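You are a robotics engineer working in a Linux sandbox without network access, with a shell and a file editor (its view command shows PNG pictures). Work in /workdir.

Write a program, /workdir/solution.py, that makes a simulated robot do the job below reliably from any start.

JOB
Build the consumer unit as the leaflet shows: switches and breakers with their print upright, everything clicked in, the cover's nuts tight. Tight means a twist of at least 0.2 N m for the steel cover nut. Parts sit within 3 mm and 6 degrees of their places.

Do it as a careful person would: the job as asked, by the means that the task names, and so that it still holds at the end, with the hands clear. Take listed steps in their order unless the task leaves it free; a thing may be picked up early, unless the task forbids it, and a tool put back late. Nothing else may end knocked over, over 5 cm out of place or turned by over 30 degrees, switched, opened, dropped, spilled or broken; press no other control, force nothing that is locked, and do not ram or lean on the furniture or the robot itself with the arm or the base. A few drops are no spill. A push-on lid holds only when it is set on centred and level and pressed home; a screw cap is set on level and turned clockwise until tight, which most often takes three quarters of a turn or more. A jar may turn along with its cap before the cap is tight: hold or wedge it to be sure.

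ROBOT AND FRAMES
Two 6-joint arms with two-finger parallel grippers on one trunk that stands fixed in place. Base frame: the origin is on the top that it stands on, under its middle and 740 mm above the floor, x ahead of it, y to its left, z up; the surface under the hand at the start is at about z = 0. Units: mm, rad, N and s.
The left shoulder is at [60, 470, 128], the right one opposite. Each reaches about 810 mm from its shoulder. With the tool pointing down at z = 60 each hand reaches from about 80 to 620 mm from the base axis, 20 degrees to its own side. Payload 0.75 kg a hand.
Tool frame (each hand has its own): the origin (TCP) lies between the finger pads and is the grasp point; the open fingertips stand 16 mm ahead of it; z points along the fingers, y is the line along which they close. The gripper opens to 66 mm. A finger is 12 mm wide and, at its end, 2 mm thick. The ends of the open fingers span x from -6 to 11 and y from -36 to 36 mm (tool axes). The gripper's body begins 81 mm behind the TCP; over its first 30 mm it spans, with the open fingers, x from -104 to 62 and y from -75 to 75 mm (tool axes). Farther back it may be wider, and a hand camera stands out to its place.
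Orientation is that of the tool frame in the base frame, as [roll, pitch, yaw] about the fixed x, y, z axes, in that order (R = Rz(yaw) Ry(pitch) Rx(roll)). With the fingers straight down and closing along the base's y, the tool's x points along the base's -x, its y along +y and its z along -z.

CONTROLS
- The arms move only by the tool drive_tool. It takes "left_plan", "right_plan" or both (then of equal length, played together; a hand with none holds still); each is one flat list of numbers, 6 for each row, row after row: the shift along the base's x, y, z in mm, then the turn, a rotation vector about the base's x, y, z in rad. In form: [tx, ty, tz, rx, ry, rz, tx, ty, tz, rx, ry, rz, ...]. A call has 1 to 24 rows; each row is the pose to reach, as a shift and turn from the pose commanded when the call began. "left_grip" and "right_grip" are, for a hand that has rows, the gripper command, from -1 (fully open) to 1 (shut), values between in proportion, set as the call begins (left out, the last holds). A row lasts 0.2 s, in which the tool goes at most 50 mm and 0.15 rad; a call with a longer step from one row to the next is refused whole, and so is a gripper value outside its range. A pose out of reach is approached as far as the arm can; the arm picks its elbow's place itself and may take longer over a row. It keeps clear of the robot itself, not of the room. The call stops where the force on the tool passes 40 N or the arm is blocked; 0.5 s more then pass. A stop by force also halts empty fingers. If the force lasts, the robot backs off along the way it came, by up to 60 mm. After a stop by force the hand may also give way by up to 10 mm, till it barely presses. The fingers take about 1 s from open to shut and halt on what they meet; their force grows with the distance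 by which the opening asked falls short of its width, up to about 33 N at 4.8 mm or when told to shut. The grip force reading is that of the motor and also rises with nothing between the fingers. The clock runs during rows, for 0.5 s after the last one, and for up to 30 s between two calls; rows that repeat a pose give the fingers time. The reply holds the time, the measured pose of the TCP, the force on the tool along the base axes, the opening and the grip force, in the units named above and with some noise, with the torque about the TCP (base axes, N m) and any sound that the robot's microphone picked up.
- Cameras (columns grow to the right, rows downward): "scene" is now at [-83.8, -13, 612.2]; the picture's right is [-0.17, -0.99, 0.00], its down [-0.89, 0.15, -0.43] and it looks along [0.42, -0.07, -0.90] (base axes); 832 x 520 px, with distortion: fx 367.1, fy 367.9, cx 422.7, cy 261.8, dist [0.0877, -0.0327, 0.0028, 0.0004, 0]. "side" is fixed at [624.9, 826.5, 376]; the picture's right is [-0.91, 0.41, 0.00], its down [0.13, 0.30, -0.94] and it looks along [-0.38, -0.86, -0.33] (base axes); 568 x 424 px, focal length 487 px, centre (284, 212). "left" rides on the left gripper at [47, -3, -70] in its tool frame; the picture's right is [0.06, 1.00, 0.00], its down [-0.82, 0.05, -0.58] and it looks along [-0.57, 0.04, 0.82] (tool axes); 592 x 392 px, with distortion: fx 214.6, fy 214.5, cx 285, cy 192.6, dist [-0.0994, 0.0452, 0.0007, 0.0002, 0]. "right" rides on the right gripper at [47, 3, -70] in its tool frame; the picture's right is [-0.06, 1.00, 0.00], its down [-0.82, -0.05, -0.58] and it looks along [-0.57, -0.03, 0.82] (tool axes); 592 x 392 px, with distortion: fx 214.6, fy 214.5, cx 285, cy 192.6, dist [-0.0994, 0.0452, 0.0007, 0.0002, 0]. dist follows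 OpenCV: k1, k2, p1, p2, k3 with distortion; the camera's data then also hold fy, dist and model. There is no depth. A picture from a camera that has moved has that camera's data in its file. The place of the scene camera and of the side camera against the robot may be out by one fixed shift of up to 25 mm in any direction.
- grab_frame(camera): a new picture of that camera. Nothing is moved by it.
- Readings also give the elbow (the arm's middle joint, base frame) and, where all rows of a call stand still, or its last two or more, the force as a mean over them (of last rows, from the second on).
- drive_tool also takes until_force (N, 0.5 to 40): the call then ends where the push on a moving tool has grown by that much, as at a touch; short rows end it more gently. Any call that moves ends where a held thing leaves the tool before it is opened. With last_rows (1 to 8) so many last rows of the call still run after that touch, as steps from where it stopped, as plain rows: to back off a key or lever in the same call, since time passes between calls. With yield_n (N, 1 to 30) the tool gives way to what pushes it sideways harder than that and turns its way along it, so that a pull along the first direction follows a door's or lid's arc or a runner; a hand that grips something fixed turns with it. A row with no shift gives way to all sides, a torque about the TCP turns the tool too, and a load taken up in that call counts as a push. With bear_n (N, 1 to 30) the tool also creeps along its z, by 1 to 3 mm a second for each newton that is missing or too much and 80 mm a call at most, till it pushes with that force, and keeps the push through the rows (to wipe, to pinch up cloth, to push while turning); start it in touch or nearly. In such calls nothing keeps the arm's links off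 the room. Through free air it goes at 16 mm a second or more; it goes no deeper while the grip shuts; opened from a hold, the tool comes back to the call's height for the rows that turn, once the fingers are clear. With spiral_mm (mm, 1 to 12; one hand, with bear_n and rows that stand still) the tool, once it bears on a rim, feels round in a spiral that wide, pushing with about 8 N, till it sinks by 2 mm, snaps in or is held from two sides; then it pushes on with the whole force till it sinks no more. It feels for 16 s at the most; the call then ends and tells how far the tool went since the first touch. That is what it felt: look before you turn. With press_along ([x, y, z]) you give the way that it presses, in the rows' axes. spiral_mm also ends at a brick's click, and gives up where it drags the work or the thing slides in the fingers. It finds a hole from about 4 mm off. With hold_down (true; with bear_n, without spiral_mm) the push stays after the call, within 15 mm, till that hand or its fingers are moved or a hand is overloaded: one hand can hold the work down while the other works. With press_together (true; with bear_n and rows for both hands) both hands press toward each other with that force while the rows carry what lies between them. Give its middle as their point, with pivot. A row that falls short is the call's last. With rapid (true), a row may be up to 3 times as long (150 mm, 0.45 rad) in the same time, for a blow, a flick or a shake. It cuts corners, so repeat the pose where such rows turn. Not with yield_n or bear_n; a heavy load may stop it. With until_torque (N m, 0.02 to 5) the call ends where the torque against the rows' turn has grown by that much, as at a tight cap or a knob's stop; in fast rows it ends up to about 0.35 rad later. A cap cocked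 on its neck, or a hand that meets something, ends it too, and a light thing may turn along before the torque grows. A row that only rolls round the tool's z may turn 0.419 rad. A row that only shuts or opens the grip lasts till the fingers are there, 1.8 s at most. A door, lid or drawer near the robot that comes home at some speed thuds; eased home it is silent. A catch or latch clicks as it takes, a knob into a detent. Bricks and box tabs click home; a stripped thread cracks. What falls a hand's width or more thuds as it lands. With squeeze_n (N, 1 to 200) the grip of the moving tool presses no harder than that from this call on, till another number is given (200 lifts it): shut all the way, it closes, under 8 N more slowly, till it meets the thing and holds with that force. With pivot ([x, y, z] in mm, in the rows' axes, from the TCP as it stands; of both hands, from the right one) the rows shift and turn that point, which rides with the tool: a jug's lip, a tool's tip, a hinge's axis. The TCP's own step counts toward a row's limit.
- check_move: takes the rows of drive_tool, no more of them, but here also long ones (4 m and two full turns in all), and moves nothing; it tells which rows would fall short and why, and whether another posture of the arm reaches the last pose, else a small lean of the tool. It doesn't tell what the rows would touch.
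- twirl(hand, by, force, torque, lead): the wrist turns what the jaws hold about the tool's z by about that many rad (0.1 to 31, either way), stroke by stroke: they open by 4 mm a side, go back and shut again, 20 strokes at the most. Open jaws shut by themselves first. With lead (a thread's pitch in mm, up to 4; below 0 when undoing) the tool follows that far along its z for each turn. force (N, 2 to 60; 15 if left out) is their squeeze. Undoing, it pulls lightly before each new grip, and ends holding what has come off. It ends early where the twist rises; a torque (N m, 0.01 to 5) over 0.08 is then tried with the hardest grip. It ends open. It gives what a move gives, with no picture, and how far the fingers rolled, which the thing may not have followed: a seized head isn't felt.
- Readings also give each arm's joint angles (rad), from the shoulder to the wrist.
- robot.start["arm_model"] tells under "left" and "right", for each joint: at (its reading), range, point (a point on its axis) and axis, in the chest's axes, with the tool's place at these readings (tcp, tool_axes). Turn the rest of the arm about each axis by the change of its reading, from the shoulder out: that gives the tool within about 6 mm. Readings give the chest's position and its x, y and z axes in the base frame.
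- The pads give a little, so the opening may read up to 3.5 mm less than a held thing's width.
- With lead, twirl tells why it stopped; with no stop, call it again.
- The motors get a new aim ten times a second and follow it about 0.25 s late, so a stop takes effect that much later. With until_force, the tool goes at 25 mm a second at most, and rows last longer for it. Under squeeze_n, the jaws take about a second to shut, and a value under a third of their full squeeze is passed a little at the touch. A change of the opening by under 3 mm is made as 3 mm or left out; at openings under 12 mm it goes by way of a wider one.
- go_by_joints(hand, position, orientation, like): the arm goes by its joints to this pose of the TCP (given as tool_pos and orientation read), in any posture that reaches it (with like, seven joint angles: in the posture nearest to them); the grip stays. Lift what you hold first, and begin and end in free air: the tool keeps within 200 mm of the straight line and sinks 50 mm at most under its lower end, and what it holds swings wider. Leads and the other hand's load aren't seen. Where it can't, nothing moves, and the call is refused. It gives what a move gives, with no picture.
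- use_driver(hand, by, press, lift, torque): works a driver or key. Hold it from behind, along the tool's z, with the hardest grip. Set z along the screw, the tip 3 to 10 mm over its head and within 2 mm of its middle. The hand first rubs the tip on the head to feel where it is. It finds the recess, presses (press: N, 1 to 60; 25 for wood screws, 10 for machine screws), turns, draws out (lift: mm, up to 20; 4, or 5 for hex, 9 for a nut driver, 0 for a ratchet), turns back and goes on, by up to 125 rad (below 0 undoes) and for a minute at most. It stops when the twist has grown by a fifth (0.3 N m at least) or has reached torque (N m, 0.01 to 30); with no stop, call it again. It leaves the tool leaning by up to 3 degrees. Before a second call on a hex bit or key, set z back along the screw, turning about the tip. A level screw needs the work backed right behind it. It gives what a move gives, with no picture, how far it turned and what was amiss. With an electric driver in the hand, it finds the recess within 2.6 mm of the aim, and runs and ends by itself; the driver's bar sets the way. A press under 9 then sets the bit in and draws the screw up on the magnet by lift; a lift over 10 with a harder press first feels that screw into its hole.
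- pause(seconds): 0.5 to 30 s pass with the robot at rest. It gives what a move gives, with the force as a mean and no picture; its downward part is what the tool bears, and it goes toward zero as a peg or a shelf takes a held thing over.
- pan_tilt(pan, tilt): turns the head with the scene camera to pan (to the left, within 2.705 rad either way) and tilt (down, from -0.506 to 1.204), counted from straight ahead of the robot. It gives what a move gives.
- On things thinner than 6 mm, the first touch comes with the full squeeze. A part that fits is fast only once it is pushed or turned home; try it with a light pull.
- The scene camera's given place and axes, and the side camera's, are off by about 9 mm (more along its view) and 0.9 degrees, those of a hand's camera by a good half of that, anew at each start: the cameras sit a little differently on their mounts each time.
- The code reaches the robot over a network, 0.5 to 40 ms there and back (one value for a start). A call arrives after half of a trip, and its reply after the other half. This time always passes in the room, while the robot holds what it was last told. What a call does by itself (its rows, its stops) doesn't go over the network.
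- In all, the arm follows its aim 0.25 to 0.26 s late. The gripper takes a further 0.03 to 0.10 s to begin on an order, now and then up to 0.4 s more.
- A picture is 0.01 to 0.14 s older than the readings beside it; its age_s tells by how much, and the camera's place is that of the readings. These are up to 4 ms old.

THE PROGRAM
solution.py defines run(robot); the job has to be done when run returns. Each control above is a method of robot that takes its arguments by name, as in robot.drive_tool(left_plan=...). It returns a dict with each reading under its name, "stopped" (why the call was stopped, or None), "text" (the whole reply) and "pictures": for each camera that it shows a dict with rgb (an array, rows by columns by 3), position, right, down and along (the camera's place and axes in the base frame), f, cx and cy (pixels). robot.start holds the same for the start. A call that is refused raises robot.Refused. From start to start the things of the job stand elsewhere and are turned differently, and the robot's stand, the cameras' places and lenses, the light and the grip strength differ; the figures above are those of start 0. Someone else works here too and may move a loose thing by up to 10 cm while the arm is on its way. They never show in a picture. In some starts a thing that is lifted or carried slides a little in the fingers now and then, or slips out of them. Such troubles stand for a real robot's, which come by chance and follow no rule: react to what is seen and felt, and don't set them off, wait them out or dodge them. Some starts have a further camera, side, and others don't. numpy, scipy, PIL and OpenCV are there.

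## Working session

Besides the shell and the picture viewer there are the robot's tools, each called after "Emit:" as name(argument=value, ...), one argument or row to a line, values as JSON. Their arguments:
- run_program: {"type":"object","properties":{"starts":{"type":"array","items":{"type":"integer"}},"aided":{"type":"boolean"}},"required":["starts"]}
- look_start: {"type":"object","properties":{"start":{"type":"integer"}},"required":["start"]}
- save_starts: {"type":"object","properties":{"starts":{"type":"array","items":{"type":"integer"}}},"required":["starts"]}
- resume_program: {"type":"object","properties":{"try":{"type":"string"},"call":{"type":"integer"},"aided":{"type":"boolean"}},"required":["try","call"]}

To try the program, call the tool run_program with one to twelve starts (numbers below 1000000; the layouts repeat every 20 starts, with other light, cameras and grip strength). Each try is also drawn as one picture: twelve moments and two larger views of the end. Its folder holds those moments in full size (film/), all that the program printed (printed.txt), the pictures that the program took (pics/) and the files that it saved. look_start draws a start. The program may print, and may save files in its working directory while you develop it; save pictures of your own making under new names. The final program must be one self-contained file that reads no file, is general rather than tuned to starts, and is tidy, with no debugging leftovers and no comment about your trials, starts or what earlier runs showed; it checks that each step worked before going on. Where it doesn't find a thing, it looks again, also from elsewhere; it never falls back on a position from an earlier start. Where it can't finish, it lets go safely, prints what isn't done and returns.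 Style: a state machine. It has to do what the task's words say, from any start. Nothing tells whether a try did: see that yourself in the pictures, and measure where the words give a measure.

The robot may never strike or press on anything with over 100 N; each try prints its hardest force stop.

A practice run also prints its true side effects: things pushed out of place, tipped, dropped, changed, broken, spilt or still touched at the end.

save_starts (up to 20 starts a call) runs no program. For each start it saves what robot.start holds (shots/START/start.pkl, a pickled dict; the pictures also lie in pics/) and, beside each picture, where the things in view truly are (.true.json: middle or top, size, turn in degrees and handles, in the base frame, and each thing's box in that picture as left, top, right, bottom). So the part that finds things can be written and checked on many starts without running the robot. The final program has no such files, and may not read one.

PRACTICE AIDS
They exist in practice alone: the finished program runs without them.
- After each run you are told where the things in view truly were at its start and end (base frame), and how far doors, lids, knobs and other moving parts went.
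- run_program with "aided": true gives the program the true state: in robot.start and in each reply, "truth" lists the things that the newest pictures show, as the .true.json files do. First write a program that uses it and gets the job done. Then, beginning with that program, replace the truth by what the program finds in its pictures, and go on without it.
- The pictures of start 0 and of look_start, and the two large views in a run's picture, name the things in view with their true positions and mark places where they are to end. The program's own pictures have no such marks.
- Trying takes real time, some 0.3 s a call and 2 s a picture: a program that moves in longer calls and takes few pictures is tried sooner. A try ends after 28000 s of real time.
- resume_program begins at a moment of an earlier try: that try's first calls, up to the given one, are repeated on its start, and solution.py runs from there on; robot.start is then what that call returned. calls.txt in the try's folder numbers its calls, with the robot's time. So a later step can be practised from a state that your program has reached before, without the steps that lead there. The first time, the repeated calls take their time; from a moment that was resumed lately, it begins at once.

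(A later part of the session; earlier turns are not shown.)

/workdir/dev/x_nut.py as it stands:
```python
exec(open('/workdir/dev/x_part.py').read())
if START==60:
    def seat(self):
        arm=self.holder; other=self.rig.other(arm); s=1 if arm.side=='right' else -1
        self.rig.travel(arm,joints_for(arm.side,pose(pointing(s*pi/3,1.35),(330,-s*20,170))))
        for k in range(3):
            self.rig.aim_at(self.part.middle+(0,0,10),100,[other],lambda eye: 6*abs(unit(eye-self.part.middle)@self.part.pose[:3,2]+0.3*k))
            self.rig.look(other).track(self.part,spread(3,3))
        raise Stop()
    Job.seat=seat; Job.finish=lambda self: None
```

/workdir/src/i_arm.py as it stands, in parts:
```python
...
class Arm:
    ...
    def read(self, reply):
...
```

```bash
cd /workdir; cat dev/seg.sh; bash dev/seg.sh 022_start39 40 80 220; cat dev/hooks.py; cat dev/x_part.py; cat dev/plan.json; cat solution.py
```

```text
#!/bin/bash
# seg.sh run from to
awk -v a=$2 -v b=$3 '/^== /{split($0,x,"#"); split(x[2],y," "); n=y[1]+0} n>=a&&n<=b' /workdir/runs/$1/out.txt | grep -v '^== \(choose\|plan\|survey\)' | grep -v '^   cpu' | sed 's/; the commanded pose is now the measured one//; s/^   / /; s/\[ */[/g; s/  */ /g' | cut -c1-${4:-140}
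 -> seat right grip z [-0.3 0.0 -1.0] w 44.8 tilt 15 at [418.6 10.0 95.8] tight 30.0 q [50.0 46.0 44.0 9.0 78.0 139.0]
== seat #48 t92 main switch
 track #51 main swi m0.90 c0.91 n245 [0.4 -0.3 -0.2|-0.2 -0.2 0.2] err[2.6 -0.6 -0.5] tilt 0/1
 track #51 base m0.94 c0.93 n311 [1.0 -0.9 1.4|-0.2 -0.4 -0.3] err[3.1 0.6 -0.3] tilt 0/0
== insert #52 t102 main switch
 track #53 main swi m0.93 c0.92 n252 [0.4 -0.4 -0.2|-0.3 -0.3 -0.0] err[2.7 -0.5 -1.3] tilt 1/1
 track #53 base m0.93 c0.92 n338 [-0.0 0.0 0.1|-0.2 -0.0 -0.0] err[3.3 0.7 -0.3] tilt 0/0
 align [7.9 -1.7 4.5|-0.0 -0.5 0.1] -> [0.1 -0.5 0.2|-0.6 0.2 0.1] 4 nudges
 track #58 main swi m0.93 c0.92 n255 [0.2 -0.2 -0.1|-0.2 -0.1 -0.1] err[2.0 -0.1 -1.7] tilt 1/1
 track #58 base m0.92 c0.93 n318 [-0.0 0.0 -0.1|0.1 -0.0 -0.0] err[3.3 0.7 -0.3] tilt 0/0
 align [0.3 -0.7 0.2|-0.8 0.1 0.0] -> [0.3 -0.7 0.2|-0.8 0.1 0.0] 0 nudges
 lower [1.2 2.8 5.7|0.4 0.5 -0.2] read [-7.9 -10.9 1.6]
 track #62 main swi m0.92 c0.92 n252 [0.2 -0.2 -0.1|-0.1 -0.2 -0.1] err[2.7 -0.4 -1.7] tilt 0/0
 track #62 base m0.93 c0.93 n330 [-0.2 0.2 -0.1|0.1 0.0 0.0] err[3.4 0.8 -0.3] tilt 0/0
 is_in True [1.1 2.5 3.2|0.2 0.3 -0.4] TRUE in base [-81.0 3.0 24.0] tilt 0 yaw -90.0 base [416.0, -66.0, 52.0] -90.0
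== press #62 t112 main switch
 bear 20 read [3.8 5.4 16.5] |18| moved [-0.4 -1.1 -0.0] 
 bear 32 read [-4.0 -3.0 20.7] |21| moved [-2.9 -3.0 -6.6] 
 bear 2 read [-9.8 -10.6 -2.3] |15| moved [0.4 -0.9 0.3] 
== release #65 t116 main switch
== check #67 t119 main switch
 track #68 base m0.92 c0.92 n352 [0.4 -0.4 0.0|-0.0 0.0 0.0] err[3.1 0.5 -0.3] tilt 0/0
 track #68 main swi m0.97 c0.89 n281 [4.7 0.1 -1.2|0.8 1.5 -0.3] err[2.6 0.8 -0.9] tilt 2/0
Setback: the main switch is not home
== recover #68 t119 main switch
 track #69 base m0.95 c0.96 n428 [-0.2 -0.1 0.2|-0.1 0.0 0.0] err[3.0 0.5 -0.3] tilt 0/0
== inspect #69 t119 main switch
 adopt #73 main switch m0.96 c0.91 n238 [418.4 9.0 64.1] err[2.4 -0.0 -0.9] tilt 1/0
 track #73 base m0.93 c0.96 n382 [0.4 -0.4 0.0|0.1 -0.3 -0.0] err[2.7 0.8 -0.3] tilt 0/0
 -> pick right grip z [-0.3 0.0 -1.0] w 44.8 tilt 16 at [418.9 2.3 94.4] tight 30.0 q [49.0 44.0 49.0 11.0 76.0 138.0]
== pick #73 t131 main switch
 track #76 base m0.93 c0.93 n374 [-0.0 -0.2 0.3|0.1 -0.1 -0.1] err[2.6 0.8 -0.3] tilt 0/0
 track #76 main swi m0.98 c0.92 n280 [0.2 0.1 -0.1|0.7 -1.1 -0.1] err[2.6 0.5 -0.5] tilt 0/0
 track #79 main swi m0.96 c0.92 n297 [-0.1 0.2 -0.1|0.2 0.1 0.1] err[2.6 0.5 -0.5] tilt 0/0
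 align [-0.0 1.1 -1.0|0.1 -0.1 0.3] -> [-0.0 1.1 -1.0|0.1 -0.1 0.3] 0 nudges
 track #81 main swi m0.92 c0.91 n305 [-0.0 0.0 -0.2|-0.0 0.3 0.1] err[2.6 0.4 -0.7] tilt 0/0
 align [0.8 1.3 -4.1|-0.0 -0.3 -0.0] -> [-0.1 -0.4 0.6|0.4 -0.1 -0.1] 1 nudges
 shut 44.5
 is_in False [5.9 -0.6 -0.9|-0.5 0.4 -0.4] TRUE in base [-75.0 0.0 19.0] tilt 0 yaw -90.0 base [416.0, -66.0, 52.0] -90.0
 track #85 main swi m0.90 c0.91 n295 [-0.0 0.5 -0.3|0.8 0.9 0.0] err[3.2 -0.5 -1.3] tilt 1/1
"""logging hooks, exec'd in the src namespace (ROBOT = recording robot)"""
import time as _time, pickle as _pickle
np.set_printoptions(suppress=True,precision=1,linewidth=200,floatmode='fixed')
KEY={'base':BASE,'cover':COVER,'grommet':GROMMET,'busbar':BUSBAR,'earth':EARTH_BAR,'neutral':NEUTRAL_BAR,'main':MAIN_SWITCH,'trip':TRIP_SWITCH,'yellow b':YELLOW,'blue b':BLUE,'green b':GREEN,'blanking':BLANK}
def kind_of(t): return next((k for a,k in KEY.items() if a in t['name']),None)
def fs(d): return '[%.1f %.1f %.1f|%.1f %.1f %.1f]'%(*d[:3],*np.degrees(d[3:]))
def true_of(thing):
    c=[t for t in ROBOT.truth or [] if kind_of(t) and kind_of(t).name==thing.kind.name]
    return min(c,key=lambda t:norm(thing.middle-t['centre'])) if c else None
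def vs_truth(thing):
    t=true_of(thing)
    return '' if t is None else 'err%s tilt %.0f/%.0f'%(thing.middle-t['centre'],np.degrees(np.arccos(np.clip(thing.pose[2,2],-1,1))),t['tilt'])
def wrap(cls,name):
    old=getattr(cls,name)
    def deco(f):
        @functools.wraps(old)
        def new(*a,**k): return f(old,*a,**k)
        setattr(cls,name,new)
    return deco
for _n in [n for n in vars(Job) if n in 'prepare calibrate survey choose search inspect plan pick set_down hand_over seat insert lift press regrip tighten release check recover give_up finish make_room'.split()]:
    @wrap(Job,_n)
    def _(old,self):
        if 'ON_STATE' in globals(): ON_STATE(self,old.__name__)
        c=_time.process_time(); print('== %s  #%d t%.0f'%(old.__name__,ROBOT.n,ROBOT.t),self.part.kind.name if self.part and old.__name__ not in('choose','survey','search','calibrate') else '')
        try: return old(self)
        finally:
            if old.__name__=='plan' and self.move:
                m=self.move; print('   ->',m.action,m.arm.side,'grip z',m.grip.tool[:3,2],'w',m.grip.width,'tilt %.0f'%np.degrees(np.arccos(-m.station.tool[2,2])),'at',m.station.tool[:3,3],'tight %.1f'%m.station.empty.tightest,'q',np.degrees(joints_for(m.arm.side,m.station.tool)).round())
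            if _time.process_time()-c>3: print('   cpu %.1f'%(_time.process_time()-c))
@wrap(View,'sight')
def _(old,self,thing,*a,**k):
    s=old(self,thing,*a,**k); keep(self,s); return s
SIGHTS=[]; KEEP=1
def keep(view,s):
    s.n=ROBOT.n; SIGHTS.append(s); del SIGHTS[:-KEEP]
    if KEEP>1:
        import copy; s.picture=copy.copy(view.picture); s.picture.maps={}
@wrap(View,'track')
def _(old,self,thing,*a,**k):
    before=inverse(self.camera.pose)@thing.pose; ok=old(self,thing,*a,**k); s=SIGHTS[-1]; d=difference(inverse(self.camera.pose)@thing.pose,before); R=before[:3,:3].T
    print('   %s #%d %s m%.2f c%.2f n%.0f'%('track' if ok else 'LOST ',ROBOT.n,thing.kind.name[:8],s.fit.match,s.surface.match,s.fit.support),fs(np.r_[R@d[:3],R@d[3:]]),vs_truth(thing)); return ok
@wrap(View,'adopt')
def _(old,self,s,*a,**k):
    th=old(self,s,*a,**k); keep(self,s)
    print('   adopt #%d %s m%.2f c%.2f n%.0f'%(ROBOT.n,s.kind.name,s.fit.match,s.surface.match,s.fit.support),th.middle,vs_truth(th)); return th
@wrap(Arm,'align')
def _(old,self,frame,goal,*a,**k):
    n=ROBOT.n; R=lever(np.zeros(3),goal[:3,:3].T); d=R@difference(frame.pose,goal); r=old(self,frame,goal,*a,**k)
    print('   align',fs(d),'->',fs(R@difference(frame.pose,goal)),'%d nudges'%(ROBOT.n-n)); return r
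@wrap(Arm,'bear')
def _(old,self,*a,**k):
    p=self.tool.pose[:3,3].copy(); r=old(self,*a,**k); print('   bear %.0f'%a[-1],'read',self.force,'|%.0f|'%norm(self.force),'moved',self.tool.pose[:3,3]-p,r or ''); return r
@wrap(Arm,'jaws')
def _(old,self,w,*a,**k):
    r=old(self,w,*a,**k)
    if w==0: print('   shut',self.opening)
    return r
@wrap(Rig,'call')
def _(old,self,control,**k):
    r=old(self,control,**k); h=[l for l in r['text'].splitlines() if l.startswith('heard')]
    if r.get('stopped') or h: print('   !! #%d'%ROBOT.n,control,r.get('stopped') or '',h)
    return r
def dump_scene(scene,name='scene.pkl'):
    _pickle.dump([(t.kind.name,t.pose) for t in [scene.bench]+scene.things],open(name,'wb'))
_ff=find_fingers
def find_fingers(picture,opening,guess):
    f=_ff(picture,opening,guess); print('   fingers m%.2f'%f.match,fs(difference(f.pose,guess))); return f
@wrap(Arm,'lower')
def _(old,self,frame,goal,*a,**k):
    r=old(self,frame,goal,*a,**k); R=lever(np.zeros(3),goal[:3,:3].T); print('   lower',fs(R@difference(frame.pose,goal)),'read',self.force); return r
def in_base(thing):
    t=true_of(thing); b=[t for t in ROBOT.truth or [] if kind_of(t) is BASE]
    if not t or not b: return ''
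    W=pose(rot_z(radians(b[0]['yaw'])),(*b[0]['centre'][:2],9)); return 'TRUE in base %s tilt %s yaw %s base %s %s'%(apply(inverse(W),t['centre'])-thing.kind.shape.middle,t['tilt'],t['yaw'],b[0]['centre'],b[0]['yaw'])

@wrap(Arm,'roll')
def _(old,self,to,*a,**k):
    r=old(self,to,*a,**k)
    if to>-2: print('   roll %.2f -> %.2f twist %.2f'%(to,self.linkage.q[5],self.twist),'pos',self.tool.pose[:3,3],'f',self.force,'w',self.opening)
    return r
@wrap(Job,'is_in')
def _(old,self,part):
    r=old(self,part)
    if part.parent and norm(self.off_seat(part)[:3])<40: print('   is_in',r,fs(self.off_seat(part)),in_base(part))
    return r
@wrap(Scene,'build_in')
def _(old,self,part):
    print('   BUILT',part.kind.name,fs(difference(part.local,min(self.steps[0][1]@part.kind.same,key=lambda T:norm(T-part.local)))),in_base(part)); return old(self,part)
@wrap(View,'best_way_round')
def _(old,self,s,thing):
    r=old(self,s,thing)
    if r is not s: print('   flipped %s m%.2f %.0f -> %s m%.2f %.0f'%(s.kind.name,s.fit.match,s.merit,r.kind.name,r.fit.match,r.merit))
    return r
@wrap(View,'find_again')
def _(old,self,thing,radius):
    r=old(self,thing,radius)
    if not r: print('   NOT FOUND again #%d'%ROBOT.n,thing.kind.name,radius,thing.middle,vs_truth(thing))
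    return r
@wrap(Arm,'drive')
def _(old,self,readings,ways,free=True):
    try: return old(self,readings,ways,free)
    finally:
        d=difference(Posture(self.side,readings[-1]).tool,self.reading)[:3]
        if free and norm(d)>7: print('   short',d)
@wrap(Arm,'moor')
def _(old,self):
    if self.adrift:
        p=self.reading; old(self); print('   moor',fs(difference(self.reading,p)),self.force,'ADRIFT' if self.adrift else '')
@wrap(Arm,'wring')
def _(old,self,t):
    r=old(self,t); print('   wring',r); return r
"""runs chosen steps first and stops after them; a step that is given up is skipped"""
import json
PLAN=json.load(open('/workdir/dev/plan.json'))
class Stop(BaseException): pass
def experiment(robot):
    job=Job(robot); scene=job.scene; which=PLAN.get(str(START),list(range(17)))
    scene.steps=[STEPS[i] for i in which]+[s for i,s in enumerate(STEPS) if i not in which]; left=17-len(which)
    def on_state(job,name):
        if name!='finish' and (len(scene.steps)<=left or robot.t>PLAN['cap']): raise Stop()
    globals()['ON_STATE']=on_state; give_up=job.give_up
    def skip():
        job.finish=lambda: None; give_up(); del job.finish
        print('SKIP',job.wanted.name); scene.steps.pop(0); job.spent.clear(); job.seating=False
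        return job.survey if scene.steps and scene.base else job.finish
    skip.__name__='give_up'; job.give_up=skip
    try: job.run()
    except Stop: job.finish()
{"cap":480,"31":[14,15,16],"33":[14,15,16],"54":[14,15,16],"55":[14,15,16],"39":[5,6,7,13],"44":[0,5,6],"60":[15]}
import sys
sys.path.insert(0, '/workdir/dev')
import devrun
def run(robot):
    devrun.main(robot, '/workdir/dev/x_nut.py', 4500)
```

```bash
cd /workdir; grep -n "blanking" runs/022_start39/out.txt | head -3; python3 - <<'E'
import re
L=open('/workdir/runs/022_start39/out.txt').read().splitlines()
i=next(k for k,l in enumerate(L) if l.startswith('== inspect') and 'blank' in l)
for l in L[i:]:
    if l.startswith(('== choose','== plan','   cpu')): continue
    print(re.sub(r' +',' ',l)[:170])
E
```

```text
7:   adopt #4 blanking module m0.94 c0.97 n51 [ 392.8 -276.6   17.6] err[15.8 -4.6 -0.4] tilt 90/90
274:== inspect  #235 t380 blanking module
275:   adopt #238 blanking module m0.98 c0.99 n130 [ 380.1 -271.2   17.6] err[ 3.1  0.8 -0.4] tilt 90/90
== inspect #235 t380 blanking module
 adopt #238 blanking module m0.98 c0.99 n130 [ 380.1 -271.2 17.6] err[ 3.1 0.8 -0.4] tilt 90/90
 track #238 base m0.94 c0.93 n269 [-0.4 0.9 0.3|0.1 -0.1 -0.1] err[2.3 1.0 3.9] tilt 0/0
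 track #238 nut m1.00 c0.70 n99 [1.1 -1.1 -0.0|-0.0 0.1 0.8] 
 -> pick right grip z [-1.0 0.0 -0.0] w 44.8 tilt 0 at [ 373.7 -292.5 33.5] tight 8.5 q [ 29.0 11.0 115.0 0.0 54.0 -46.0]
== pick #238 t385 blanking module
 track #240 blanking m0.99 c0.99 n137 [-0.3 -0.2 -0.2|0.0 -0.0 0.1] err[ 2.3 0.8 -0.5] tilt 90/90
 track #243 blanking m0.97 c0.99 n148 [0.5 0.1 -0.4|0.0 -0.3 -0.0] err[ 2.4 0.9 -0.6] tilt 90/90
 align [0.4 0.9 -0.5|0.0 0.2 -0.2] -> [0.4 0.9 -0.5|0.0 0.2 -0.2] 0 nudges
 track #245 blanking m0.97 c0.99 n150 [-0.1 0.1 -0.1|-0.0 -0.1 0.0] err[ 2.3 0.9 -0.6] tilt 90/90
 align [-0.1 1.1 -3.3|-0.4 0.3 0.2] -> [0.2 -0.8 -0.7|-0.1 0.6 -0.2] 1 nudges
 shut 43.8
 !! #248 drive_tool stopped in row 6 (right hand): the held thing left the tool; the commanded pose is now the measured one []
 short [-0.6 0.1 47.6]
Setback: the right arm stopped: stopped in row 6 (right hand): the held thing left the tool; the commanded pose is now the measured one
== recover #248 t398 blanking module
 shut 0.0
 moor [-0.2 -0.1 0.0|-0.1 0.1 -0.0] [-2.4 -1.8 -0.6] 
== survey #250 t400 
 track #251 base m0.95 c0.92 n344 [0.5 0.2 0.0|0.0 0.0 0.1] err[2.3 0.9 4.0] tilt 0/0
 adopt #251 blanking module m0.97 c0.97 n53 [ 378.2 -277.4 17.6] err[ 3.2 -1.4 -0.4] tilt 90/90
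== inspect #251 t400 blanking module
 adopt #254 blanking module m0.98 c0.99 n135 [ 377.4 -276.2 17.6] err[ 2.4 -0.2 -0.4] tilt 90/90
 track #254 base m0.93 c0.94 n290 [-0.1 -0.2 -0.4|0.1 -0.1 0.1] err[2.5 0.9 3.9] tilt 0/0
 track #254 nut m1.00 c0.74 n116 [-0.3 -0.3 0.2|-0.1 0.1 0.1] 
 -> pick right grip z [ 1.0 0.0 -0.0] w 44.8 tilt 0 at [ 371.7 -297.1 33.6] tight 8.5 q [ 29.0 11.0 116.0 0.0 53.0 -46.0]
== pick #254 t406 blanking module
 track #256 blanking m0.99 c0.99 n136 [0.3 0.3 -0.0|-0.0 -0.0 0.1] err[ 2.5 0.1 -0.4] tilt 90/90
 track #259 blanking m0.98 c0.98 n145 [-0.4 -0.2 -0.5|-0.0 0.1 0.0] err[ 2.6 0.2 -0.5] tilt 90/90
 align [0.6 -0.9 0.4|-0.0 -0.1 0.1] -> [0.6 -0.9 0.4|-0.0 -0.1 0.1] 0 nudges
 track #261 blanking m0.97 c0.98 n146 [0.1 0.0 -0.1|-0.1 0.1 -0.1] err[ 2.6 0.2 -0.5] tilt 90/90
 align [0.2 0.4 -3.6|0.0 -0.0 0.0] -> [0.3 0.5 0.3|-0.3 0.3 0.1] 1 nudges
 shut 43.8
 track #265 blanking m0.97 c1.00 n94 [0.1 0.3 -0.1|0.6 -0.7 0.5] err[ 2.9 0.5 -0.2] tilt 89/90
 -> set_down right grip z [ 1.0 -0.0 -0.0] w 44.8 tilt 1 at [ 162.7 -246.7 23.8] tight 7.4 q [ 65.0 -6.0 140.0 1.0 45.0 -33.0]
== set_down #265 t419 blanking module
 track #267 blanking m0.90 c0.98 n91 [-0.2 -0.2 -0.4|-0.3 1.6 -0.2] err[ 2.8 -0.2 -0.6] tilt 92/91
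 align [-0.4 1.3 -0.4|0.4 0.2 -0.1] -> [-0.4 1.3 -0.4|0.4 0.2 -0.1] 0 nudges
 lower [-2.1 0.4 -2.4|-0.1 0.3 0.2] read [-1.9 -0.2 5.1]
 track #273 blanking m0.93 c0.91 n123 [1.0 0.1 0.4|-0.3 -0.0 0.1] err[ 2.4 0.3 -0.4] tilt 90/90
 -> pick right grip z [ 0.9 0.0 -0.5] w 44.8 tilt 30 at [ 163.6 -251.8 23.7] tight 6.0 q [ 46.0 -15.0 157.0 54.0 28.0 -97.0]
== pick #273 t434 blanking module
 track #275 blanking m0.95 c0.89 n114 [0.4 0.1 -0.5|-0.0 0.2 0.2] err[ 2.4 0.6 -0.5] tilt 90/90
 track #278 blanking m0.90 c0.87 n112 [-0.5 0.0 0.0|-0.1 -0.2 -0.0] err[ 2.5 0.6 -0.4] tilt 90/90
 align [0.7 -0.6 1.0|0.0 0.1 0.3] -> [0.7 -0.6 1.0|0.0 0.1 0.3] 0 nudges
 track #280 blanking m0.87 c0.86 n132 [-0.2 -0.3 -0.2|-0.0 0.0 -0.0] err[ 2.4 0.6 -0.4] tilt 90/90
 align [-0.3 -0.5 -2.2|0.0 0.1 -0.0] -> [0.7 -0.4 1.2|-0.3 0.2 0.2] 1 nudges
 shut 43.8
 track #285 blanking m0.91 c0.96 n102 [2.0 -0.2 -0.9|-0.3 -1.2 -0.1] err[ 2.5 1.4 -0.2] tilt 89/88
 -> set_down right grip z [ 0.9 0.0 -0.5] w 44.8 tilt 59 at [ 145.9 -222.2 63.5] tight 12.6 q [106.0 12.0 133.0 -50.0 79.0 -31.0]
== set_down #285 t455 blanking module
 track #287 blanking m0.95 c0.98 n104 [-0.1 -0.2 0.2|-0.3 -0.1 0.1] err[ 3.3 -0.0 -1.7] tilt 0/1
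 align [-1.1 -0.9 1.1|0.1 0.1 -0.2] -> [-1.1 -0.9 1.1|0.1 0.1 -0.2] 0 nudges
 lower [-1.2 0.0 1.0|0.0 0.0 -0.2] read [-0.8 1.9 2.3]
 track #293 blanking m0.96 c0.98 n131 [0.3 -0.2 -0.6|0.1 0.0 0.1] err[ 3.1 -0.1 0.1] tilt 0/0
 -> pick right grip z [ 0.0 0.0 -1.0] w 44.8 tilt 0 at [ 161.5 -225.6 66.5] tight 30.0 q [ 67.0 -8.0 132.0 -0.0 56.0 79.0]
== pick #293 t471 blanking module
 track #296 blanking m0.97 c0.98 n136 [0.6 0.2 -0.8|0.1 -0.3 -0.1] err[ 3.1 -0.1 0.0] tilt 0/0
 track #299 blanking m0.96 c0.98 n166 [0.1 -0.1 -0.1|0.1 0.2 -0.1] err[ 3.3 -0.2 0.0] tilt 0/0
 align [0.8 0.9 -0.3|0.0 -0.2 0.2] -> [0.8 0.9 -0.3|0.0 -0.2 0.2] 0 nudges
 track #301 blanking m0.97 c0.98 n175 [0.1 0.0 -0.0|-0.0 0.3 0.0] err[ 3.4 -0.2 0.0] tilt 0/0
 align [1.0 0.4 -4.2|-0.2 -0.3 0.1] -> [-0.1 0.2 -0.4|0.5 -0.6 -0.2] 1 nudges
 shut 43.8
 track #305 blanking m0.98 c0.98 n160 [-0.5 0.2 0.2|0.1 0.5 -0.3] err[ 3.5 -0.4 -0.2] tilt 1/1
== finish #305 t490 blanking module
END cpu 41
```

```bash
cd /workdir; grep -n "Setback" runs/022_start44/out.txt; python3 - <<'E'
import re
L=open('/workdir/runs/022_start44/out.txt').read().splitlines()
for i,l in enumerate(L):
    if l.startswith('Setback') and ('can not' in l or 'not home' in l):
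        for l in L[max(0,i-26):i+3]:
            if l.startswith(('== choose','== plan','   cpu')): continue
            print(re.sub(r' +',' ',l)[:170])
        print('------')
E
```

```text
170:Setback: the right arm can not go there
217:Setback: the trip switch is not home
 track #104 trip swi m0.88 c0.78 n299 [-0.2 0.1 0.0|0.0 0.5 0.0] err[ 9.0 -0.9 -0.5] tilt 90/90
 align [0.4 -0.4 -2.5|-0.1 -0.4 0.1] -> [0.3 0.2 0.5|0.1 -1.1 -0.1] 1 nudges
 shut 44.5
 track #108 trip swi m0.93 c0.81 n227 [-0.0 -0.7 0.2|-0.5 0.5 0.0] err[9.2 0.1 0.2] tilt 89/89
 -> set_down left grip z [-0.9 0.0 -0.5] w 44.8 tilt 58 at [ 213.0 -228.0 71.3] tight 20.7 q [-83.0 51.0 58.0 53.0 24.0 116.0]
== set_down #108 t185 trip switch
 track #111 trip swi m0.97 c0.98 n249 [0.3 0.6 -0.5|0.6 -1.3 -0.2] err[ 4.1 -1.2 -0.5] tilt 2/1
 align [2.4 -1.5 -4.2|0.1 -0.8 0.2] -> [0.3 -0.3 -1.7|0.2 -0.1 -0.1] 2 nudges
 lower [-0.7 0.4 1.7|0.4 0.2 0.1] read [-0.6 10.2 2.9]
 track #118 trip swi m0.99 c0.96 n257 [-1.3 0.4 -0.9|0.0 -0.4 0.0] err[ 3.7 -1.3 0.0] tilt 0/0
 -> pick right grip z [-0.5 0.0 -0.9] w 44.8 tilt 30 at [ 215.6 -233.6 75.6] tight 30.0 q [ 72.0 6.0 118.0 -22.0 77.0 -39.0]
== pick #118 t209 trip switch
 track #122 trip swi m0.97 c0.97 n292 [2.3 -0.4 -0.6|0.4 -0.8 0.2] err[ 4.0 -0.7 0.0] tilt 0/0
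 track #125 trip swi m0.98 c0.97 n315 [0.2 0.1 0.0|0.0 -0.1 0.0] err[ 4.0 -0.7 0.0] tilt 0/0
 align [-1.5 -0.6 -1.1|0.3 -0.0 0.1] -> [-1.5 -0.6 -1.1|0.3 -0.0 0.1] 0 nudges
 track #127 trip swi m0.98 c0.95 n319 [0.2 0.2 -0.1|0.1 -0.1 -0.0] err[ 4.0 -0.7 0.0] tilt 0/0
 align [0.0 0.1 -4.2|0.6 -0.1 -0.0] -> [-0.3 -0.5 -1.1|0.2 0.1 -0.0] 2 nudges
 shut 44.5
 track #132 trip swi m0.99 c0.97 n251 [-0.5 0.1 -0.1|0.3 0.3 -0.1] err[ 4.4 -0.4 -0.4] tilt 1/1
 -> seat right grip z [-0.5 -0.0 -0.9] w 44.8 tilt 30 at [371.3 84.5 95.3] tight 16.3 q [ 56.0 44.0 52.0 19.0 59.0 141.0]
== seat #132 t232 trip switch
 track #135 trip swi m0.95 c0.96 n232 [-6.4 -0.2 -1.4|-0.1 6.0 0.0] err[ 6.8 -2.3 -1.5] tilt 6/5
 track #135 base m0.93 c0.92 n260 [1.3 -0.8 -0.4|-0.0 -0.1 -0.1] err[ 7.1 -2.2 3.7] tilt 0/0
Setback: the right arm can not go there
== recover #135 t241 trip switch
 shut 44.5
------
 track #156 trip swi m0.97 c0.98 n364 [0.1 -0.3 -0.1|-0.1 0.0 0.3] err[ 4.0 -0.3 0.2] tilt 1/1
 -> seat right grip z [-0.5 0.0 -0.9] w 44.8 tilt 30 at [371.2 89.1 97.1] tight 15.7 q [ 56.0 45.0 50.0 18.0 60.0 -38.0]
== seat #156 t275 trip switch
 track #158 trip swi m0.95 c0.99 n315 [-0.0 0.0 -0.0|0.1 0.0 0.0] err[ 6.3 -1.3 -1.2] tilt 1/0
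 track #158 base m0.97 c0.97 n79 [0.6 -0.2 0.0|-0.5 -0.1 0.0] err[ 7.4 -2.0 3.7] tilt 0/0
 short [1.7 1.6 7.4]
== insert #159 t285 trip switch
 track #160 trip swi m0.94 c0.98 n275 [-0.0 0.0 -0.1|0.0 -0.1 0.1] err[ 6.6 -1.2 -0.3] tilt 1/1
 track #160 base m0.96 c0.94 n165 [0.1 -0.6 -0.2|0.3 0.0 -0.1] err[ 7.1 -2.1 3.7] tilt 0/0
 align [8.0 -0.9 -4.4|-0.4 -0.6 0.3] -> [-0.2 0.1 -0.5|-0.3 1.1 0.1] 2 nudges
 track #163 trip swi m0.95 c0.99 n287 [0.0 -0.1 0.0|-0.1 0.0 0.1] err[ 7.2 -1.1 -0.2] tilt 1/2
 track #163 base m0.96 c0.94 n148 [-0.0 -0.1 -0.0|0.1 -0.0 -0.1] err[ 7.0 -2.0 3.7] tilt 0/0
 align [-0.1 0.1 -0.4|-0.5 1.2 0.3] -> [-0.1 0.1 -0.4|-0.5 1.2 0.3] 0 nudges
 lower [0.5 0.3 3.1|0.2 0.1 -0.0] read [-1.2 -2.8 3.5]
 track #166 trip swi m0.95 c0.98 n277 [-0.6 0.0 0.0|-0.0 0.6 -0.0] err[ 7.1 -0.8 -0.1] tilt 1/1
 track #166 base m0.96 c0.92 n182 [-0.2 0.0 0.0|-0.0 0.1 0.0] err[ 7.0 -1.9 3.7] tilt 0/0
 is_in True [-0.5 0.3 0.6|0.2 0.7 -0.1] TRUE in base [-44.0 0.2 20.0] tilt 1 yaw -91.0 base [363.0, 52.0, 52.0] -91.0
== press #166 t290 trip switch
 bear 20 read [ 7.5 11.4 16.6] |21| moved [-0.8 -2.0 -0.5] 
 bear 31 read [10.8 17.2 27.3] |34| moved [ 0.2 -2.2 -0.3] 
 bear 2 read [-2.1 -2.1 1.3] |3| moved [ 0.3 -0.2 0.6] 
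== release #169 t294 trip switch
== check #171 t298 trip switch
 track #172 base m0.95 c0.94 n230 [0.5 0.1 -0.2|-0.0 -0.0 0.1] err[ 7.1 -2.3 3.7] tilt 0/0
 track #172 trip swi m0.97 c0.98 n253 [-0.2 0.0 0.3|0.2 -0.7 0.8] err[ 6.8 -0.7 -0.5] tilt 1/0
Setback: the trip switch is not home
== recover #172 t298 trip switch
== survey #172 t298 
------
```

```bash
cd /workdir; bash dev/seg.sh 022_start33 120 260 170 | head -190
```

```text
== tighten #126 t188 nut
 bear 4 read [2.4 -4.6 6.1] |8| moved [-0.0 -0.2 0.0] 
 roll 0.00 -> -0.01 twist 0.14 pos [412.2 36.4 103.2] f [2.1 -3.3 3.0] w 24.4
 roll 2.78 -> 2.77 twist 0.10 pos [411.5 37.8 102.5] f [2.7 -3.2 4.8] w 24.4
== regrip #129 t193 nut
 bear 0 read [-9.9 14.0 -2.0] |17| moved [0.1 -0.1 0.1] 
 align [-1.6 -0.4 -2.0|0.1 -0.2 -1.1] -> [-1.6 -0.4 -2.0|0.1 -0.2 -1.1] 0 nudges
 track #134 base m0.85 c0.89 n189 [0.2 -0.1 -0.1|-0.1 -0.1 0.1] err[1.4 -2.6 -0.5] tilt 0/0
 track #134 nut m0.98 c0.76 n120 [0.2 0.1 -0.1|-1.7 -0.7 -0.0] 
 is_in True [-0.0 0.1 2.5|0.7 -1.6 -0.0] 
 align [0.5 0.5 -2.7|0.3 0.1 -3.7] -> [-0.4 -0.6 0.8|0.6 -0.0 -4.0] 2 nudges
 shut 24.7
== tighten #137 t202 nut
 bear 4 read [3.3 -4.7 5.9] |8| moved [-0.1 0.1 -0.1] 
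 roll 0.00 -> -0.01 twist 0.12 pos [411.9 37.2 100.5] f [8.3 -10.0 8.9] w 24.7
 roll 2.78 -> 2.77 twist 0.10 pos [411.8 37.7 99.6] f [-2.2 3.3 1.2] w 24.4
== regrip #140 t215 nut
 bear 0 read [-10.9 12.5 -1.0] |17| moved [-0.0 -0.1 -0.0] 
 align [0.1 0.7 1.3|0.3 0.4 -1.2] -> [0.1 0.7 1.3|0.3 0.4 -1.2] 0 nudges
 track #145 base m0.85 c0.86 n172 [0.4 -0.0 -0.1|-0.0 0.0 -0.0] err[1.4 -2.7 -0.5] tilt 0/0
 track #145 nut m0.98 c0.78 n124 [-0.1 0.5 -0.4|-1.2 -1.3 0.3] 
 is_in True [-0.3 -0.0 1.3|1.2 -1.1 0.0] 
 align [-0.1 0.7 1.0|0.6 -0.2 -3.7] -> [-0.1 0.7 1.0|0.6 -0.2 -3.7] 0 nudges
 shut 25.0
== tighten #146 t223 nut
 bear 4 read [-4.0 3.3 2.6] |6| moved [0.0 0.0 0.0] 
 roll 0.00 -> -0.01 twist 0.10 pos [411.9 36.9 99.2] f [2.5 -3.4 4.3] w 25.0
 roll 2.78 -> 2.77 twist 0.11 pos [411.8 37.7 98.7] f [-6.4 6.7 0.3] w 25.0
== regrip #149 t235 nut
 bear 0 read [6.0 -8.5 3.2] |11| moved [0.0 -0.0 -0.0] 
 align [-0.1 0.7 1.3|0.4 0.2 -1.1] -> [-0.1 0.7 1.3|0.4 0.2 -1.1] 0 nudges
 track #154 base m0.82 c0.84 n165 [0.1 0.4 0.1|-0.1 -0.2 0.2] err[1.6 -2.4 -0.5] tilt 0/0
 track #154 nut m0.96 c0.78 n122 [-0.5 0.7 -0.3|-0.3 -1.0 0.0] 
 is_in True [-0.4 -0.3 0.2|0.9 -0.2 -0.0] 
 align [-0.0 1.3 2.3|0.5 -0.8 -3.0] -> [0.0 -0.6 -1.1|1.0 -0.7 -3.3] 1 nudges
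 shut 24.2
== tighten #156 t244 nut
 bear 4 read [3.3 -4.0 5.7] |8| moved [-0.1 0.1 0.0] 
 roll 0.00 -> -0.01 twist 0.15 pos [412.0 37.2 100.2] f [2.3 -4.7 4.6] w 24.2
 !! #159 drive_tool stopped in row 17 (left hand): the torque grew by the amount asked []
 roll 2.78 -> 1.87 twist -0.31 pos [412.0 37.8 99.7] f [8.7 -9.7 4.7] w 24.4
 roll 1.94 -> 1.91 twist 0.57 pos [412.4 38.1 99.8] f [6.0 -9.2 3.1] w 24.4
 wring True
== release #160 t256 nut
 moor [0.4 0.2 0.6|0.1 -0.1 -0.7] [-6.9 7.3 -3.8] 
== check #163 t260 nut
 track #164 base m0.91 c0.93 n141 [0.1 -0.3 0.6|0.2 0.0 0.2] err[1.1 -2.4 -0.5] tilt 0/0
 track #164 nut m0.74 c0.87 n53 [0.3 4.1 6.7|12.8 5.5 -0.1] 
Setback: the nut is not home
== recover #164 t260 nut
 track #165 base m0.94 c0.96 n206 [1.0 -0.2 0.1|-0.1 -0.0 0.1] err[0.9 -3.0 -0.5] tilt 0/0
== inspect #165 t260 nut
 adopt #168 nut m1.00 c1.00 n98 [412.2 36.2 82.1] 
 track #168 base m0.95 c0.96 n189 [0.9 0.4 0.3|-0.0 -0.1 -0.1] err[1.1 -3.1 -0.5] tilt 0/0
 -> pick left grip z [-0.3 0.0 -1.0] w 26 tilt 14 at [412.3 38.2 99.3] tight 6.1 q [-47.0 36.0 62.0 -11.0 72.0 41.0]
== pick #168 t267 nut
 track #170 base m0.93 c0.96 n162 [0.6 -0.2 0.2|-0.1 -0.1 -0.1] err[1.2 -3.3 -0.5] tilt 0/0
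 track #170 nut m0.97 c0.94 n133 [-0.4 0.1 -0.3|-0.3 0.1 0.2] 
 track #173 nut m0.98 c0.94 n98 [-0.8 0.0 -0.8|-0.4 0.9 0.1] 
 align [0.4 1.6 -0.2|0.6 1.0 -0.1] -> [0.2 -0.0 0.3|0.7 0.4 -0.2] 1 nudges
 track #176 nut m0.99 c0.95 n105 [0.7 -0.2 0.6|-1.1 0.2 0.7] 
 align [-0.2 1.3 -3.4|1.3 0.3 0.4] -> [-0.3 0.7 0.2|0.2 0.8 0.1] 2 nudges
 shut 24.7
 is_in True [0.5 0.1 -1.3|-0.2 -0.2 0.0] 
 short [6.4 4.0 14.9]
Setback: the left arm is held up
== recover #180 t281 nut
 shut 24.7
 !! #183 drive_tool stopped in row 4 (left hand): the force on the tool passed its limit at 40 N (the readings are from after the stop) []
 short [-109.4 403.0 96.6]
Setback: the left arm stopped: stopped in row 4 (left hand): the force on the tool passed its limit at 40 N (the readings are from after the stop)
== recover #183 t286 nut
 shut 0.0
 moor [2.2 3.8 0.1|0.3 0.3 0.3] [-7.0 7.2 -3.9] 
 LOST #187 base m0.65 c0.95 n165 [0.0 0.0 0.0|0.0 0.0 0.0] err[4.3 -42.1 -0.5] tilt 0/0
 adopt #187 base m0.96 c0.97 n220 [410.5 -46.7 51.5] err[1.5 -3.7 -0.5] tilt 0/0
== inspect #187 t292 nut
 adopt #190 nut m1.00 c0.83 n96 [199.5 -241.6 8.3] 
 -> pick right grip z [-0.3 0.0 -1.0] w 26 tilt 9 at [200.2 -238.4 25.3] tight 6.3 q [64.0 2.0 131.0 -8.0 53.0 44.0]
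== pick #190 t298 nut
 track #192 nut m0.98 c0.79 n85 [0.2 -0.2 -2.7|0.5 -0.3 1.0] 
 track #195 nut m0.95 c0.86 n130 [1.5 0.3 -0.1|0.5 -3.0 1.1] 
 align [-0.7 0.2 0.9|-0.0 2.7 1.4] -> [-0.8 1.1 -1.3|-0.2 0.4 0.1] 1 nudges
 track #198 nut m0.88 c0.93 n114 [-1.2 0.3 2.1|0.8 1.9 -1.3] 
 align [-1.0 0.6 -1.3|1.0 -2.1 -1.2] -> [-0.0 0.2 -0.3|-0.2 -0.7 0.1] 1 nudges
 shut 24.4
 track #202 nut m0.94 c0.89 n87 [-0.7 0.2 0.5|-0.1 2.2 -0.8] 
 -> set_down right grip z [-0.2 -0.0 -1.0] w 26 tilt 12 at [135.6 71.7 23.7] tight 7.5 q [78.0 42.0 65.0 12.0 69.0 103.0]
== set_down #202 t314 nut
 track #204 nut m0.91 c0.73 n83 [-0.0 -0.3 0.6|-0.7 0.3 0.0] 
 align [0.6 -1.1 -0.8|0.0 -0.1 0.1] -> [0.6 -1.1 -0.8|0.0 -0.1 0.1] 0 nudges
 lower [0.3 1.4 3.7|0.4 0.0 -0.1] read [0.9 1.5 7.3]
 track #210 nut m0.97 c0.71 n89 [1.1 -0.2 0.5|0.1 0.0 1.1] 
 -> pick left grip z [0.0 0.0 -1.0] w 26 tilt 0 at [131.6 75.3 24.1] tight 8.1 q [-80.0 19.0 106.0 0.0 56.0 -83.0]
== pick #210 t328 nut
 track #213 nut m1.00 c0.97 n90 [-0.6 0.3 -0.7|0.2 -0.3 0.8] 
 track #216 nut m1.00 c0.98 n130 [-0.3 -0.0 -0.4|-0.3 0.0 -0.0] 
 align [0.3 0.2 0.3|0.4 -0.2 0.4] -> [0.3 0.2 0.3|0.4 -0.2 0.4] 0 nudges
 track #218 nut m1.00 c0.98 n140 [0.4 0.0 0.4|-0.0 0.4 -0.2] 
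 align [-0.3 -0.8 -2.8|0.2 0.3 -0.1] -> [-0.2 -0.3 -0.6|-0.1 0.4 -0.1] 1 nudges
 shut 24.4
 track #222 nut m0.97 c0.97 n94 [-1.1 0.2 -1.3|-0.2 2.9 0.1] 
 -> seat left grip z [0.1 0.0 -1.0] w 26 tilt 3 at [406.2 75.3 100.3] tight 8.7 q [-49.0 39.0 56.0 2.0 88.0 38.0]
== seat #222 t349 nut
 track #224 nut m0.92 c0.93 n88 [0.1 0.1 -0.3|0.5 -3.2 1.0] 
 track #224 base m0.86 c0.88 n156 [0.2 0.0 0.1|0.4 0.0 -0.1] err[1.6 -3.5 -0.4] tilt 0/0
== insert #225 t356 nut
 track #226 nut m0.86 c0.92 n76 [-0.9 -0.0 -0.7|0.2 2.0 -0.0] 
 track #226 base m0.85 c0.82 n130 [-0.0 -0.1 0.1|-0.0 -0.1 -0.0] err[1.6 -3.4 -0.4] tilt 0/0
 align [-2.1 0.3 -1.8|0.2 1.5 -0.0] -> [-0.3 -0.3 -0.9|0.1 1.1 -0.3] 1 nudges
 lower [0.6 -1.2 2.4|0.0 0.3 0.2] read [8.8 -8.9 6.9]
 lower [0.2 -1.4 17.4|-0.2 0.5 0.2] read [5.2 -4.9 12.9]
 track #232 nut m0.88 c0.92 n83 [-0.1 -0.0 -0.1|0.1 0.2 0.6] 
 track #232 base m0.89 c0.90 n144 [-0.1 0.0 -0.0|0.0 0.0 0.0] err[1.5 -3.4 -0.4] tilt 0/0
 is_in False [-0.7 0.9 14.8|0.0 -0.7 0.0] 
== lift #232 t364 nut
== insert #233 t366 nut
 track #234 nut m0.92 c0.92 n88 [-0.1 0.3 -0.4|0.8 -0.3 -0.5] 
 track #234 base m0.87 c0.90 n135 [0.2 0.2 0.1|0.0 -0.0 0.0] err[1.6 -3.4 -0.4] tilt 0/0
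 align [1.5 -0.4 7.1|0.9 0.3 0.3] -> [0.8 -0.2 -0.2|0.9 0.6 0.4] 1 nudges
 track #236 nut m0.87 c0.92 n82 [-0.4 0.2 -0.5|0.7 0.6 0.1] 
 track #236 base m0.88 c0.89 n139 [-0.1 -0.3 0.0|-0.0 -0.0 -0.1] err[1.5 -3.4 -0.4] tilt 0/0
 align [0.2 -0.1 -0.7|1.6 1.3 0.6] -> [0.2 -0.1 -0.7|1.6 1.3 0.6] 0 nudges
 lower [0.8 -1.0 2.1|-0.1 0.1 -0.2] read [0.0 1.7 0.3]
 lower [-1.3 -0.4 13.4|-0.5 0.6 -0.2] read [1.5 -0.1 11.6]
 track #242 nut m0.93 c0.88 n90 [-0.7 -0.0 -0.3|0.4 2.0 0.1] 
 track #242 base m0.88 c0.90 n136 [0.2 0.2 -0.0|-0.0 -0.0 0.0] err[1.6 -3.5 -0.4] tilt 0/0
 is_in True [2.8 0.3 10.7|0.1 -2.6 -0.0] 
== regrip #242 t376 nut
 bear 0 read [-1.9 1.2 -1.5] |3| moved [-0.4 0.1 -0.0] 
 align [-0.3 -0.1 -3.3|-2.6 2.1 1.5] -> [0.7 1.1 -0.8|-0.6 0.3 0.1] 1 nudges
 track #248 base m0.85 c0.90 n182 [0.4 -0.0 0.1|-0.1 0.0 -0.2] err[1.7 -3.7 -0.4] tilt 0/0
 track #248 nut m0.97 c0.77 n140 [0.3 0.5 3.3|0.1 0.6 -0.2] 
 is_in False [-0.2 -0.3 13.4|-0.2 -0.7 -0.0] 
Setback: the nut is not seen on its stud
== recover #248 t382 nut
 track #251 base m0.97 c0.96 n215 [-0.0 -0.1 0.1|-0.0 0.0 0.1] err[1.7 -3.6 -0.4] tilt 0/0
== inspect #251 t391 nut
 adopt #254 nut m0.97 c1.00 n78 [405.8 76.3 97.8] 
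 track #254 base m0.91 c0.95 n142 [0.2 -0.1 0.5|-0.0 0.1 -0.1] err[1.7 -3.6 -0.4] tilt 0/0
 track #254 yellow b m0.98 c0.92 n204 [0.8 1.2 -0.9|-0.0 0.2 0.2] err[2.8 -2.1 -0.2] tilt 0/0
 -> pick left grip z [0.0 0.0 -1.0] w 26 tilt 5 at [406.8 77.4 114.3] tight 16.3 q [-47.0 38.0 54.0 -5.0 90.0 44.0]
== pick #254 t398 nut
 track #256 base m0.90 c0.92 n159 [-0.4 0.1 0.4|-0.0 -0.1 0.1] err[1.5 -3.3 -0.2] tilt 0/0
 track #256 nut m0.92 c0.88 n103 [2.4 0.2 -3.0|0.3 -1.5 -3.8] 
 track #259 nut m0.97 c0.84 n123 [0.6 0.1 -1.1|0.9 -0.3 -0.9] 
 align [0.9 0.9 -2.1|0.9 0.5 -1.0] -> [0.9 0.9 -2.1|0.9 0.5 -1.0] 0 nudges
 track #261 nut m0.97 c0.84 n133 [-0.4 0.0 0.8|0.3 1.0 0.1] 
 align [0.9 0.3 -3.1|0.4 -1.1 -0.2] -> [0.5 -0.1 0.5|-0.4 -0.3 0.3] 1 nudges
 shut 25.0
 is_in True [1.0 -0.5 12.0|-3.4 -2.0 0.0] 
```

```bash
cd /workdir; cat src/c2_parts.py; cat src/e_belief.py
```

```text
# ---------------------------------------------------------------- the parts, z up from their undersides

MAT_TOP = 9.0
FLOOR = 4.3
BAR_SEATS = {'orange': (15.7, -41.9, 62), 'green': (54.9, 55.9, 40), 'blue': (-54.9, 55.9, 40)}
HOLES = ((-108, -52), (108, -52))
STUDS = ((-122, 0), (122, 0))


def bench_solids():
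    """The mat with its label, and the leaflet that leans on its stand."""
    c, s = math.cos(radians(60)), math.sin(radians(60))
    sheet = [(122 + a * c + b * s, 3 + a * s - b * c) for a in (0, 300) for b in (0, 3)]
    return [box((-428, 428), (-204, 324), (-0.2, 0), 'mat'), box((-428, 428), (-204, 324), (-MAT_TOP, -0.2), 'wood'),
            box((255, 408), (271, 306), (0, 0.2), 'white'), slab((-210, 210), sheet, 'white')]


def base_solids():
    solids = [box((-140, 140), (-80, 80), (0, FLOOR), 'white'),
              box((-107.4, 107.4), (-16.75, 16.75), (FLOOR, 23.5), 'white'),
              box((-107.4, 107.4), (-16.75, 16.75), (23.5, 23.9), 'rail')]
    stop = ((99.6, 23.9), (107, 23.9), (107, 40), (102.6, 40), (99.6, 36.8))
    wall = ((0, FLOOR), (4, FLOOR), (4, 11.6), (1.8, 11.6), (0, 9.2))
    for s, stud, hole in zip(SIDES, STUDS, HOLES):
        solids += [box((-140, 140), (s * 80, s * 76.8), (0, 15.3), 'white'),
                   box((s * 140, s * 136.8), (-80, 80), (0, 15.3), 'white'),
                   (np.array([(s * x, y, z) for x, z in stop for y in (-15, 15)]), 'grey'),
                   lathe(*stud, [(7.1, FLOOR), (7.1, 63.5)], 'white'),
                   lathe(*stud, [(2.95, 63.5), (2.95, 83.3), (1.8, 85)], 'steel', 12),
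                   lathe(*hole, [(10.6, FLOOR), (10.6, FLOOR + 0.3)], 'black', 16),
                   *ring(*hole, [(10.4, FLOOR), (14.3, FLOOR), (14.3, 10.4), (10.4, 10.4)], 'white')]
    for colour, (x, y, half) in BAR_SEATS.items():
        solids.append(box((x - half, x + half), (y - 4.9, y + 4.9), (FLOOR, FLOOR + 0.3), colour))
        for s in SIDES:
            solids.append((np.array([(x + s * (half + 0.5 + a), y + b * 10.6, z) for a, z in wall for b in SIDES]), 'white'))
            solids += [slab((x + s * (half + 0.5), x + s * (half - 10.2)), [(y + b * (6.6 + a), z) for a, z in wall],
                            'white') for b in SIDES]
    return solids


def module_solids(colour, poles):
    """A breaker or switch with its print toward +y; with no colour, the blanking module."""
    half, body = 9 * poles - 0.35, 'white' if colour else 'grey'
    foot = ((18, 5.7), (41, 5.7), (18, 2.3), (19.8, 0), (41, 0))
    solids = [box((-half, half), (-41, 41), (5.7, 44), body),
              box((0.4 - half, half - 0.4), (-22.4, 22.4), (44, 66.2), body),
              *(slab((-half, half), [(s * y, z) for y, z in foot], body) for s in SIDES)]
    if colour:
        solids += [box((0.5 - half, half - 0.5), (-20.8, 4.2), (66.2, 66.4), colour),
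                   box((3.3 - half, half - 3.3), (-14.6, -7.1), (66.2, 74.1), colour)]
        for s, x in itertools.product(SIDES, 18 * np.arange(poles) - 9 * (poles - 1)):
            solids += [lathe(x, s * 32.1, [(4.1, 44), (4.1, 44.3)], 'steel', 10),
                       box((x - 3.7, x + 3.7), (s * 41, s * 41.2), (21.8, 30.7), 'black')]
    return solids


def bar_solids(colour):
    return [box((-40, 40), (-6, 6), (0, 15), colour), box((-36.3, 36.3), (-4.2, 4.2), (15, 24), 'brass'),
            *(lathe(9.2 * (i - 3.5), 0, [(2.5, 24), (2.5, 25.3)], 'steel', 8) for i in range(8))]


def busbar_solids():
    return [box((-62, 62), (-6, 6), (0, 13), 'orange'),
            *(box((x - 2.7, x + 2.7), (-3.6, 3.6), (13, 14), 'copper') for x in range(-54, 55, 18))]


def grommet_solids():
    return [lathe(0, 0, [(9.1, 0), (10.1, 1), (10.1, 6)], 'black'), lathe(0, 0, [(14, 6), (14, 17)], 'black', 24),
            lathe(0, 0, [(10.3, 17), (10.3, 17.9), (7.1, 21)], 'black')]


def nut_solids():
    return [lathe(0, 0, [(7, 0), (7, 4)], 'mirror', 12), lathe(0, 0, [(12.4, 4), (13, 4.6)], 'steel', 24),
            lathe(0, 0, [(13, 4.6), (13, 14.4)], 'mirror', 24), lathe(0, 0, [(13, 14.4), (12.4, 15)], 'steel', 24),
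            lathe(0, 0, [(3.1, -0.1), (3.1, 15.1)], 'black', 12)]


def cover_solids():
    handle = ((30, 3, 54), (27, 6, 54), (30, 3, 65), (27, 6, 65), (27, 3, 68), (27, 3, 51))
    solids = []
    for s, stud in zip(SIDES, STUDS):
        solids += [box((-140, 140), (s * 23.8, s * 80), (49, 51), 'white'),
                   box((s * 100.3, s * 140), (-23.8, 23.8), (49, 51), 'white'),
                   box((-140, 140), (s * 77, s * 80), (0, 49), 'white'),
                   box((s * 137, s * 140), (-77, 77), (0, 49), 'white'),
                   (np.array([(a * x, s * 52 + b * y, z) for a in SIDES for b in SIDES for x, y, z in handle]), 'grey'),
                   lathe(*stud, [(3.75, 51), (3.75, 51.1)], 'black', 12)]
    return solids


# ---------------------------------------------------------------- what is believed about the poses

class Belief:
    """A Kalman filter over the errors of everything that is only estimated."""

    def __init__(self):
        self.covariance, self.owners = np.zeros((0, 0)), []

    def enrol(self, owner, size):
        owner.belief, owner.slots = self, slice(len(self.covariance), len(self.covariance) + size)
        self.covariance = np.pad(self.covariance, (0, size))
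        self.owners.append(owner)

    def fade(self, owner, kept, added):
        """Keeps a share of an owner's error and adds a new one with the given covariance."""
        self.covariance[owner.slots] *= kept
        self.covariance[:, owner.slots] *= kept
        self.covariance[owner.slots, owner.slots] += added

    def update(self, slopes, information, pull):
        across = self.covariance @ slopes.T
        gain = across @ np.linalg.inv(np.eye(len(slopes)) + information @ slopes @ across)
        self.covariance -= gain @ information @ across.T
        self.covariance = (self.covariance + self.covariance.T) / 2
        step = gain @ pull
        for owner in self.owners:
            owner.correct(step[owner.slots])


def lever(arm, R=np.eye(3)):
    """Carries a shift and turn, given in the axes R, over to a point at the end of an arm."""
    return np.block([[R, -skew(arm) @ R], [np.zeros((3, 3)), R]])


class Frame:
    """Something with an estimated pose against its parent, or against the robot's base."""

    def __init__(self, belief, local, doubt, parent=None):
        belief.enrol(self, 6)
        self.put(local, doubt, parent)

    def put(self, local, doubt, parent=None):
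        self.local, self.parent = local, parent
        self.belief.fade(self, 0, doubt)

    def loosen(self, doubt):
        self.belief.fade(self, 1, doubt)

    def correct(self, step):
        self.local = nudged(self.local, step)

    @property
    def pose(self):
        return self.parent.pose @ self.local if self.parent else self.local

    def slopes(self, point):
        """How a point that rides on this frame shifts and turns with each of the belief's errors."""
        slopes = self.parent.slopes(point) if self.parent else np.zeros((6, len(self.belief.covariance)))
        slopes[:, self.slots] += lever(point - self.pose[:3, 3], self.parent.pose[:3, :3] if self.parent else np.eye(3))
        return slopes


class Linkage:
    """An arm whose joints truly stand off their readings, by a fixed amount and with their load."""

    def __init__(self, belief, side):
        belief.enrol(self, 12)
        belief.fade(self, 0, np.diag(np.array([12, 8, 12, 45, 30, 40, 0, 1, 2, 15, 15, 0]) / 1000) ** 2)
        self.side, self.errors = side, np.zeros(12)
        self.read(LOWEST)

    def read(self, q):
        self.q, self.loads = q, Posture(self.side, q).loads()
        self.correct(0)

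    def correct(self, step):
        self.errors += step
        self.posture = Posture(self.side, self.q + self.offsets(self.loads))
        self.pose = self.posture.tool

    def offsets(self, loads):
        return self.errors[:6] + self.errors[6:] * loads

    def slopes(self, point):
        slopes, jacobian = np.zeros((6, len(self.belief.covariance))), self.posture.jacobian(point)
        slopes[:, self.slots] = np.hstack([jacobian, jacobian * self.loads])
        return slopes


class Thing(Frame):
    """Something that lies loose, is held by a hand's tool or sits in the base.

    vantages are where it was inspected from; misses counts the looks and grasps in a row that didn't find it.
    """

    def __init__(self, belief, kind, local, doubt):
        super().__init__(belief, local, doubt)
        self.kind, self.vantages, self.misses = kind, [], 0

    @property
    def middle(self):
        return apply(self.pose, self.kind.shape.middle)

    def untold(self, eye):
        """How far a camera at that place is from having a view that tells which way round the thing is."""
        return max(0.0, 0.55 - unit(eye - self.middle) @ self.pose[:3, 2]) * len(self.kind.flips)
```

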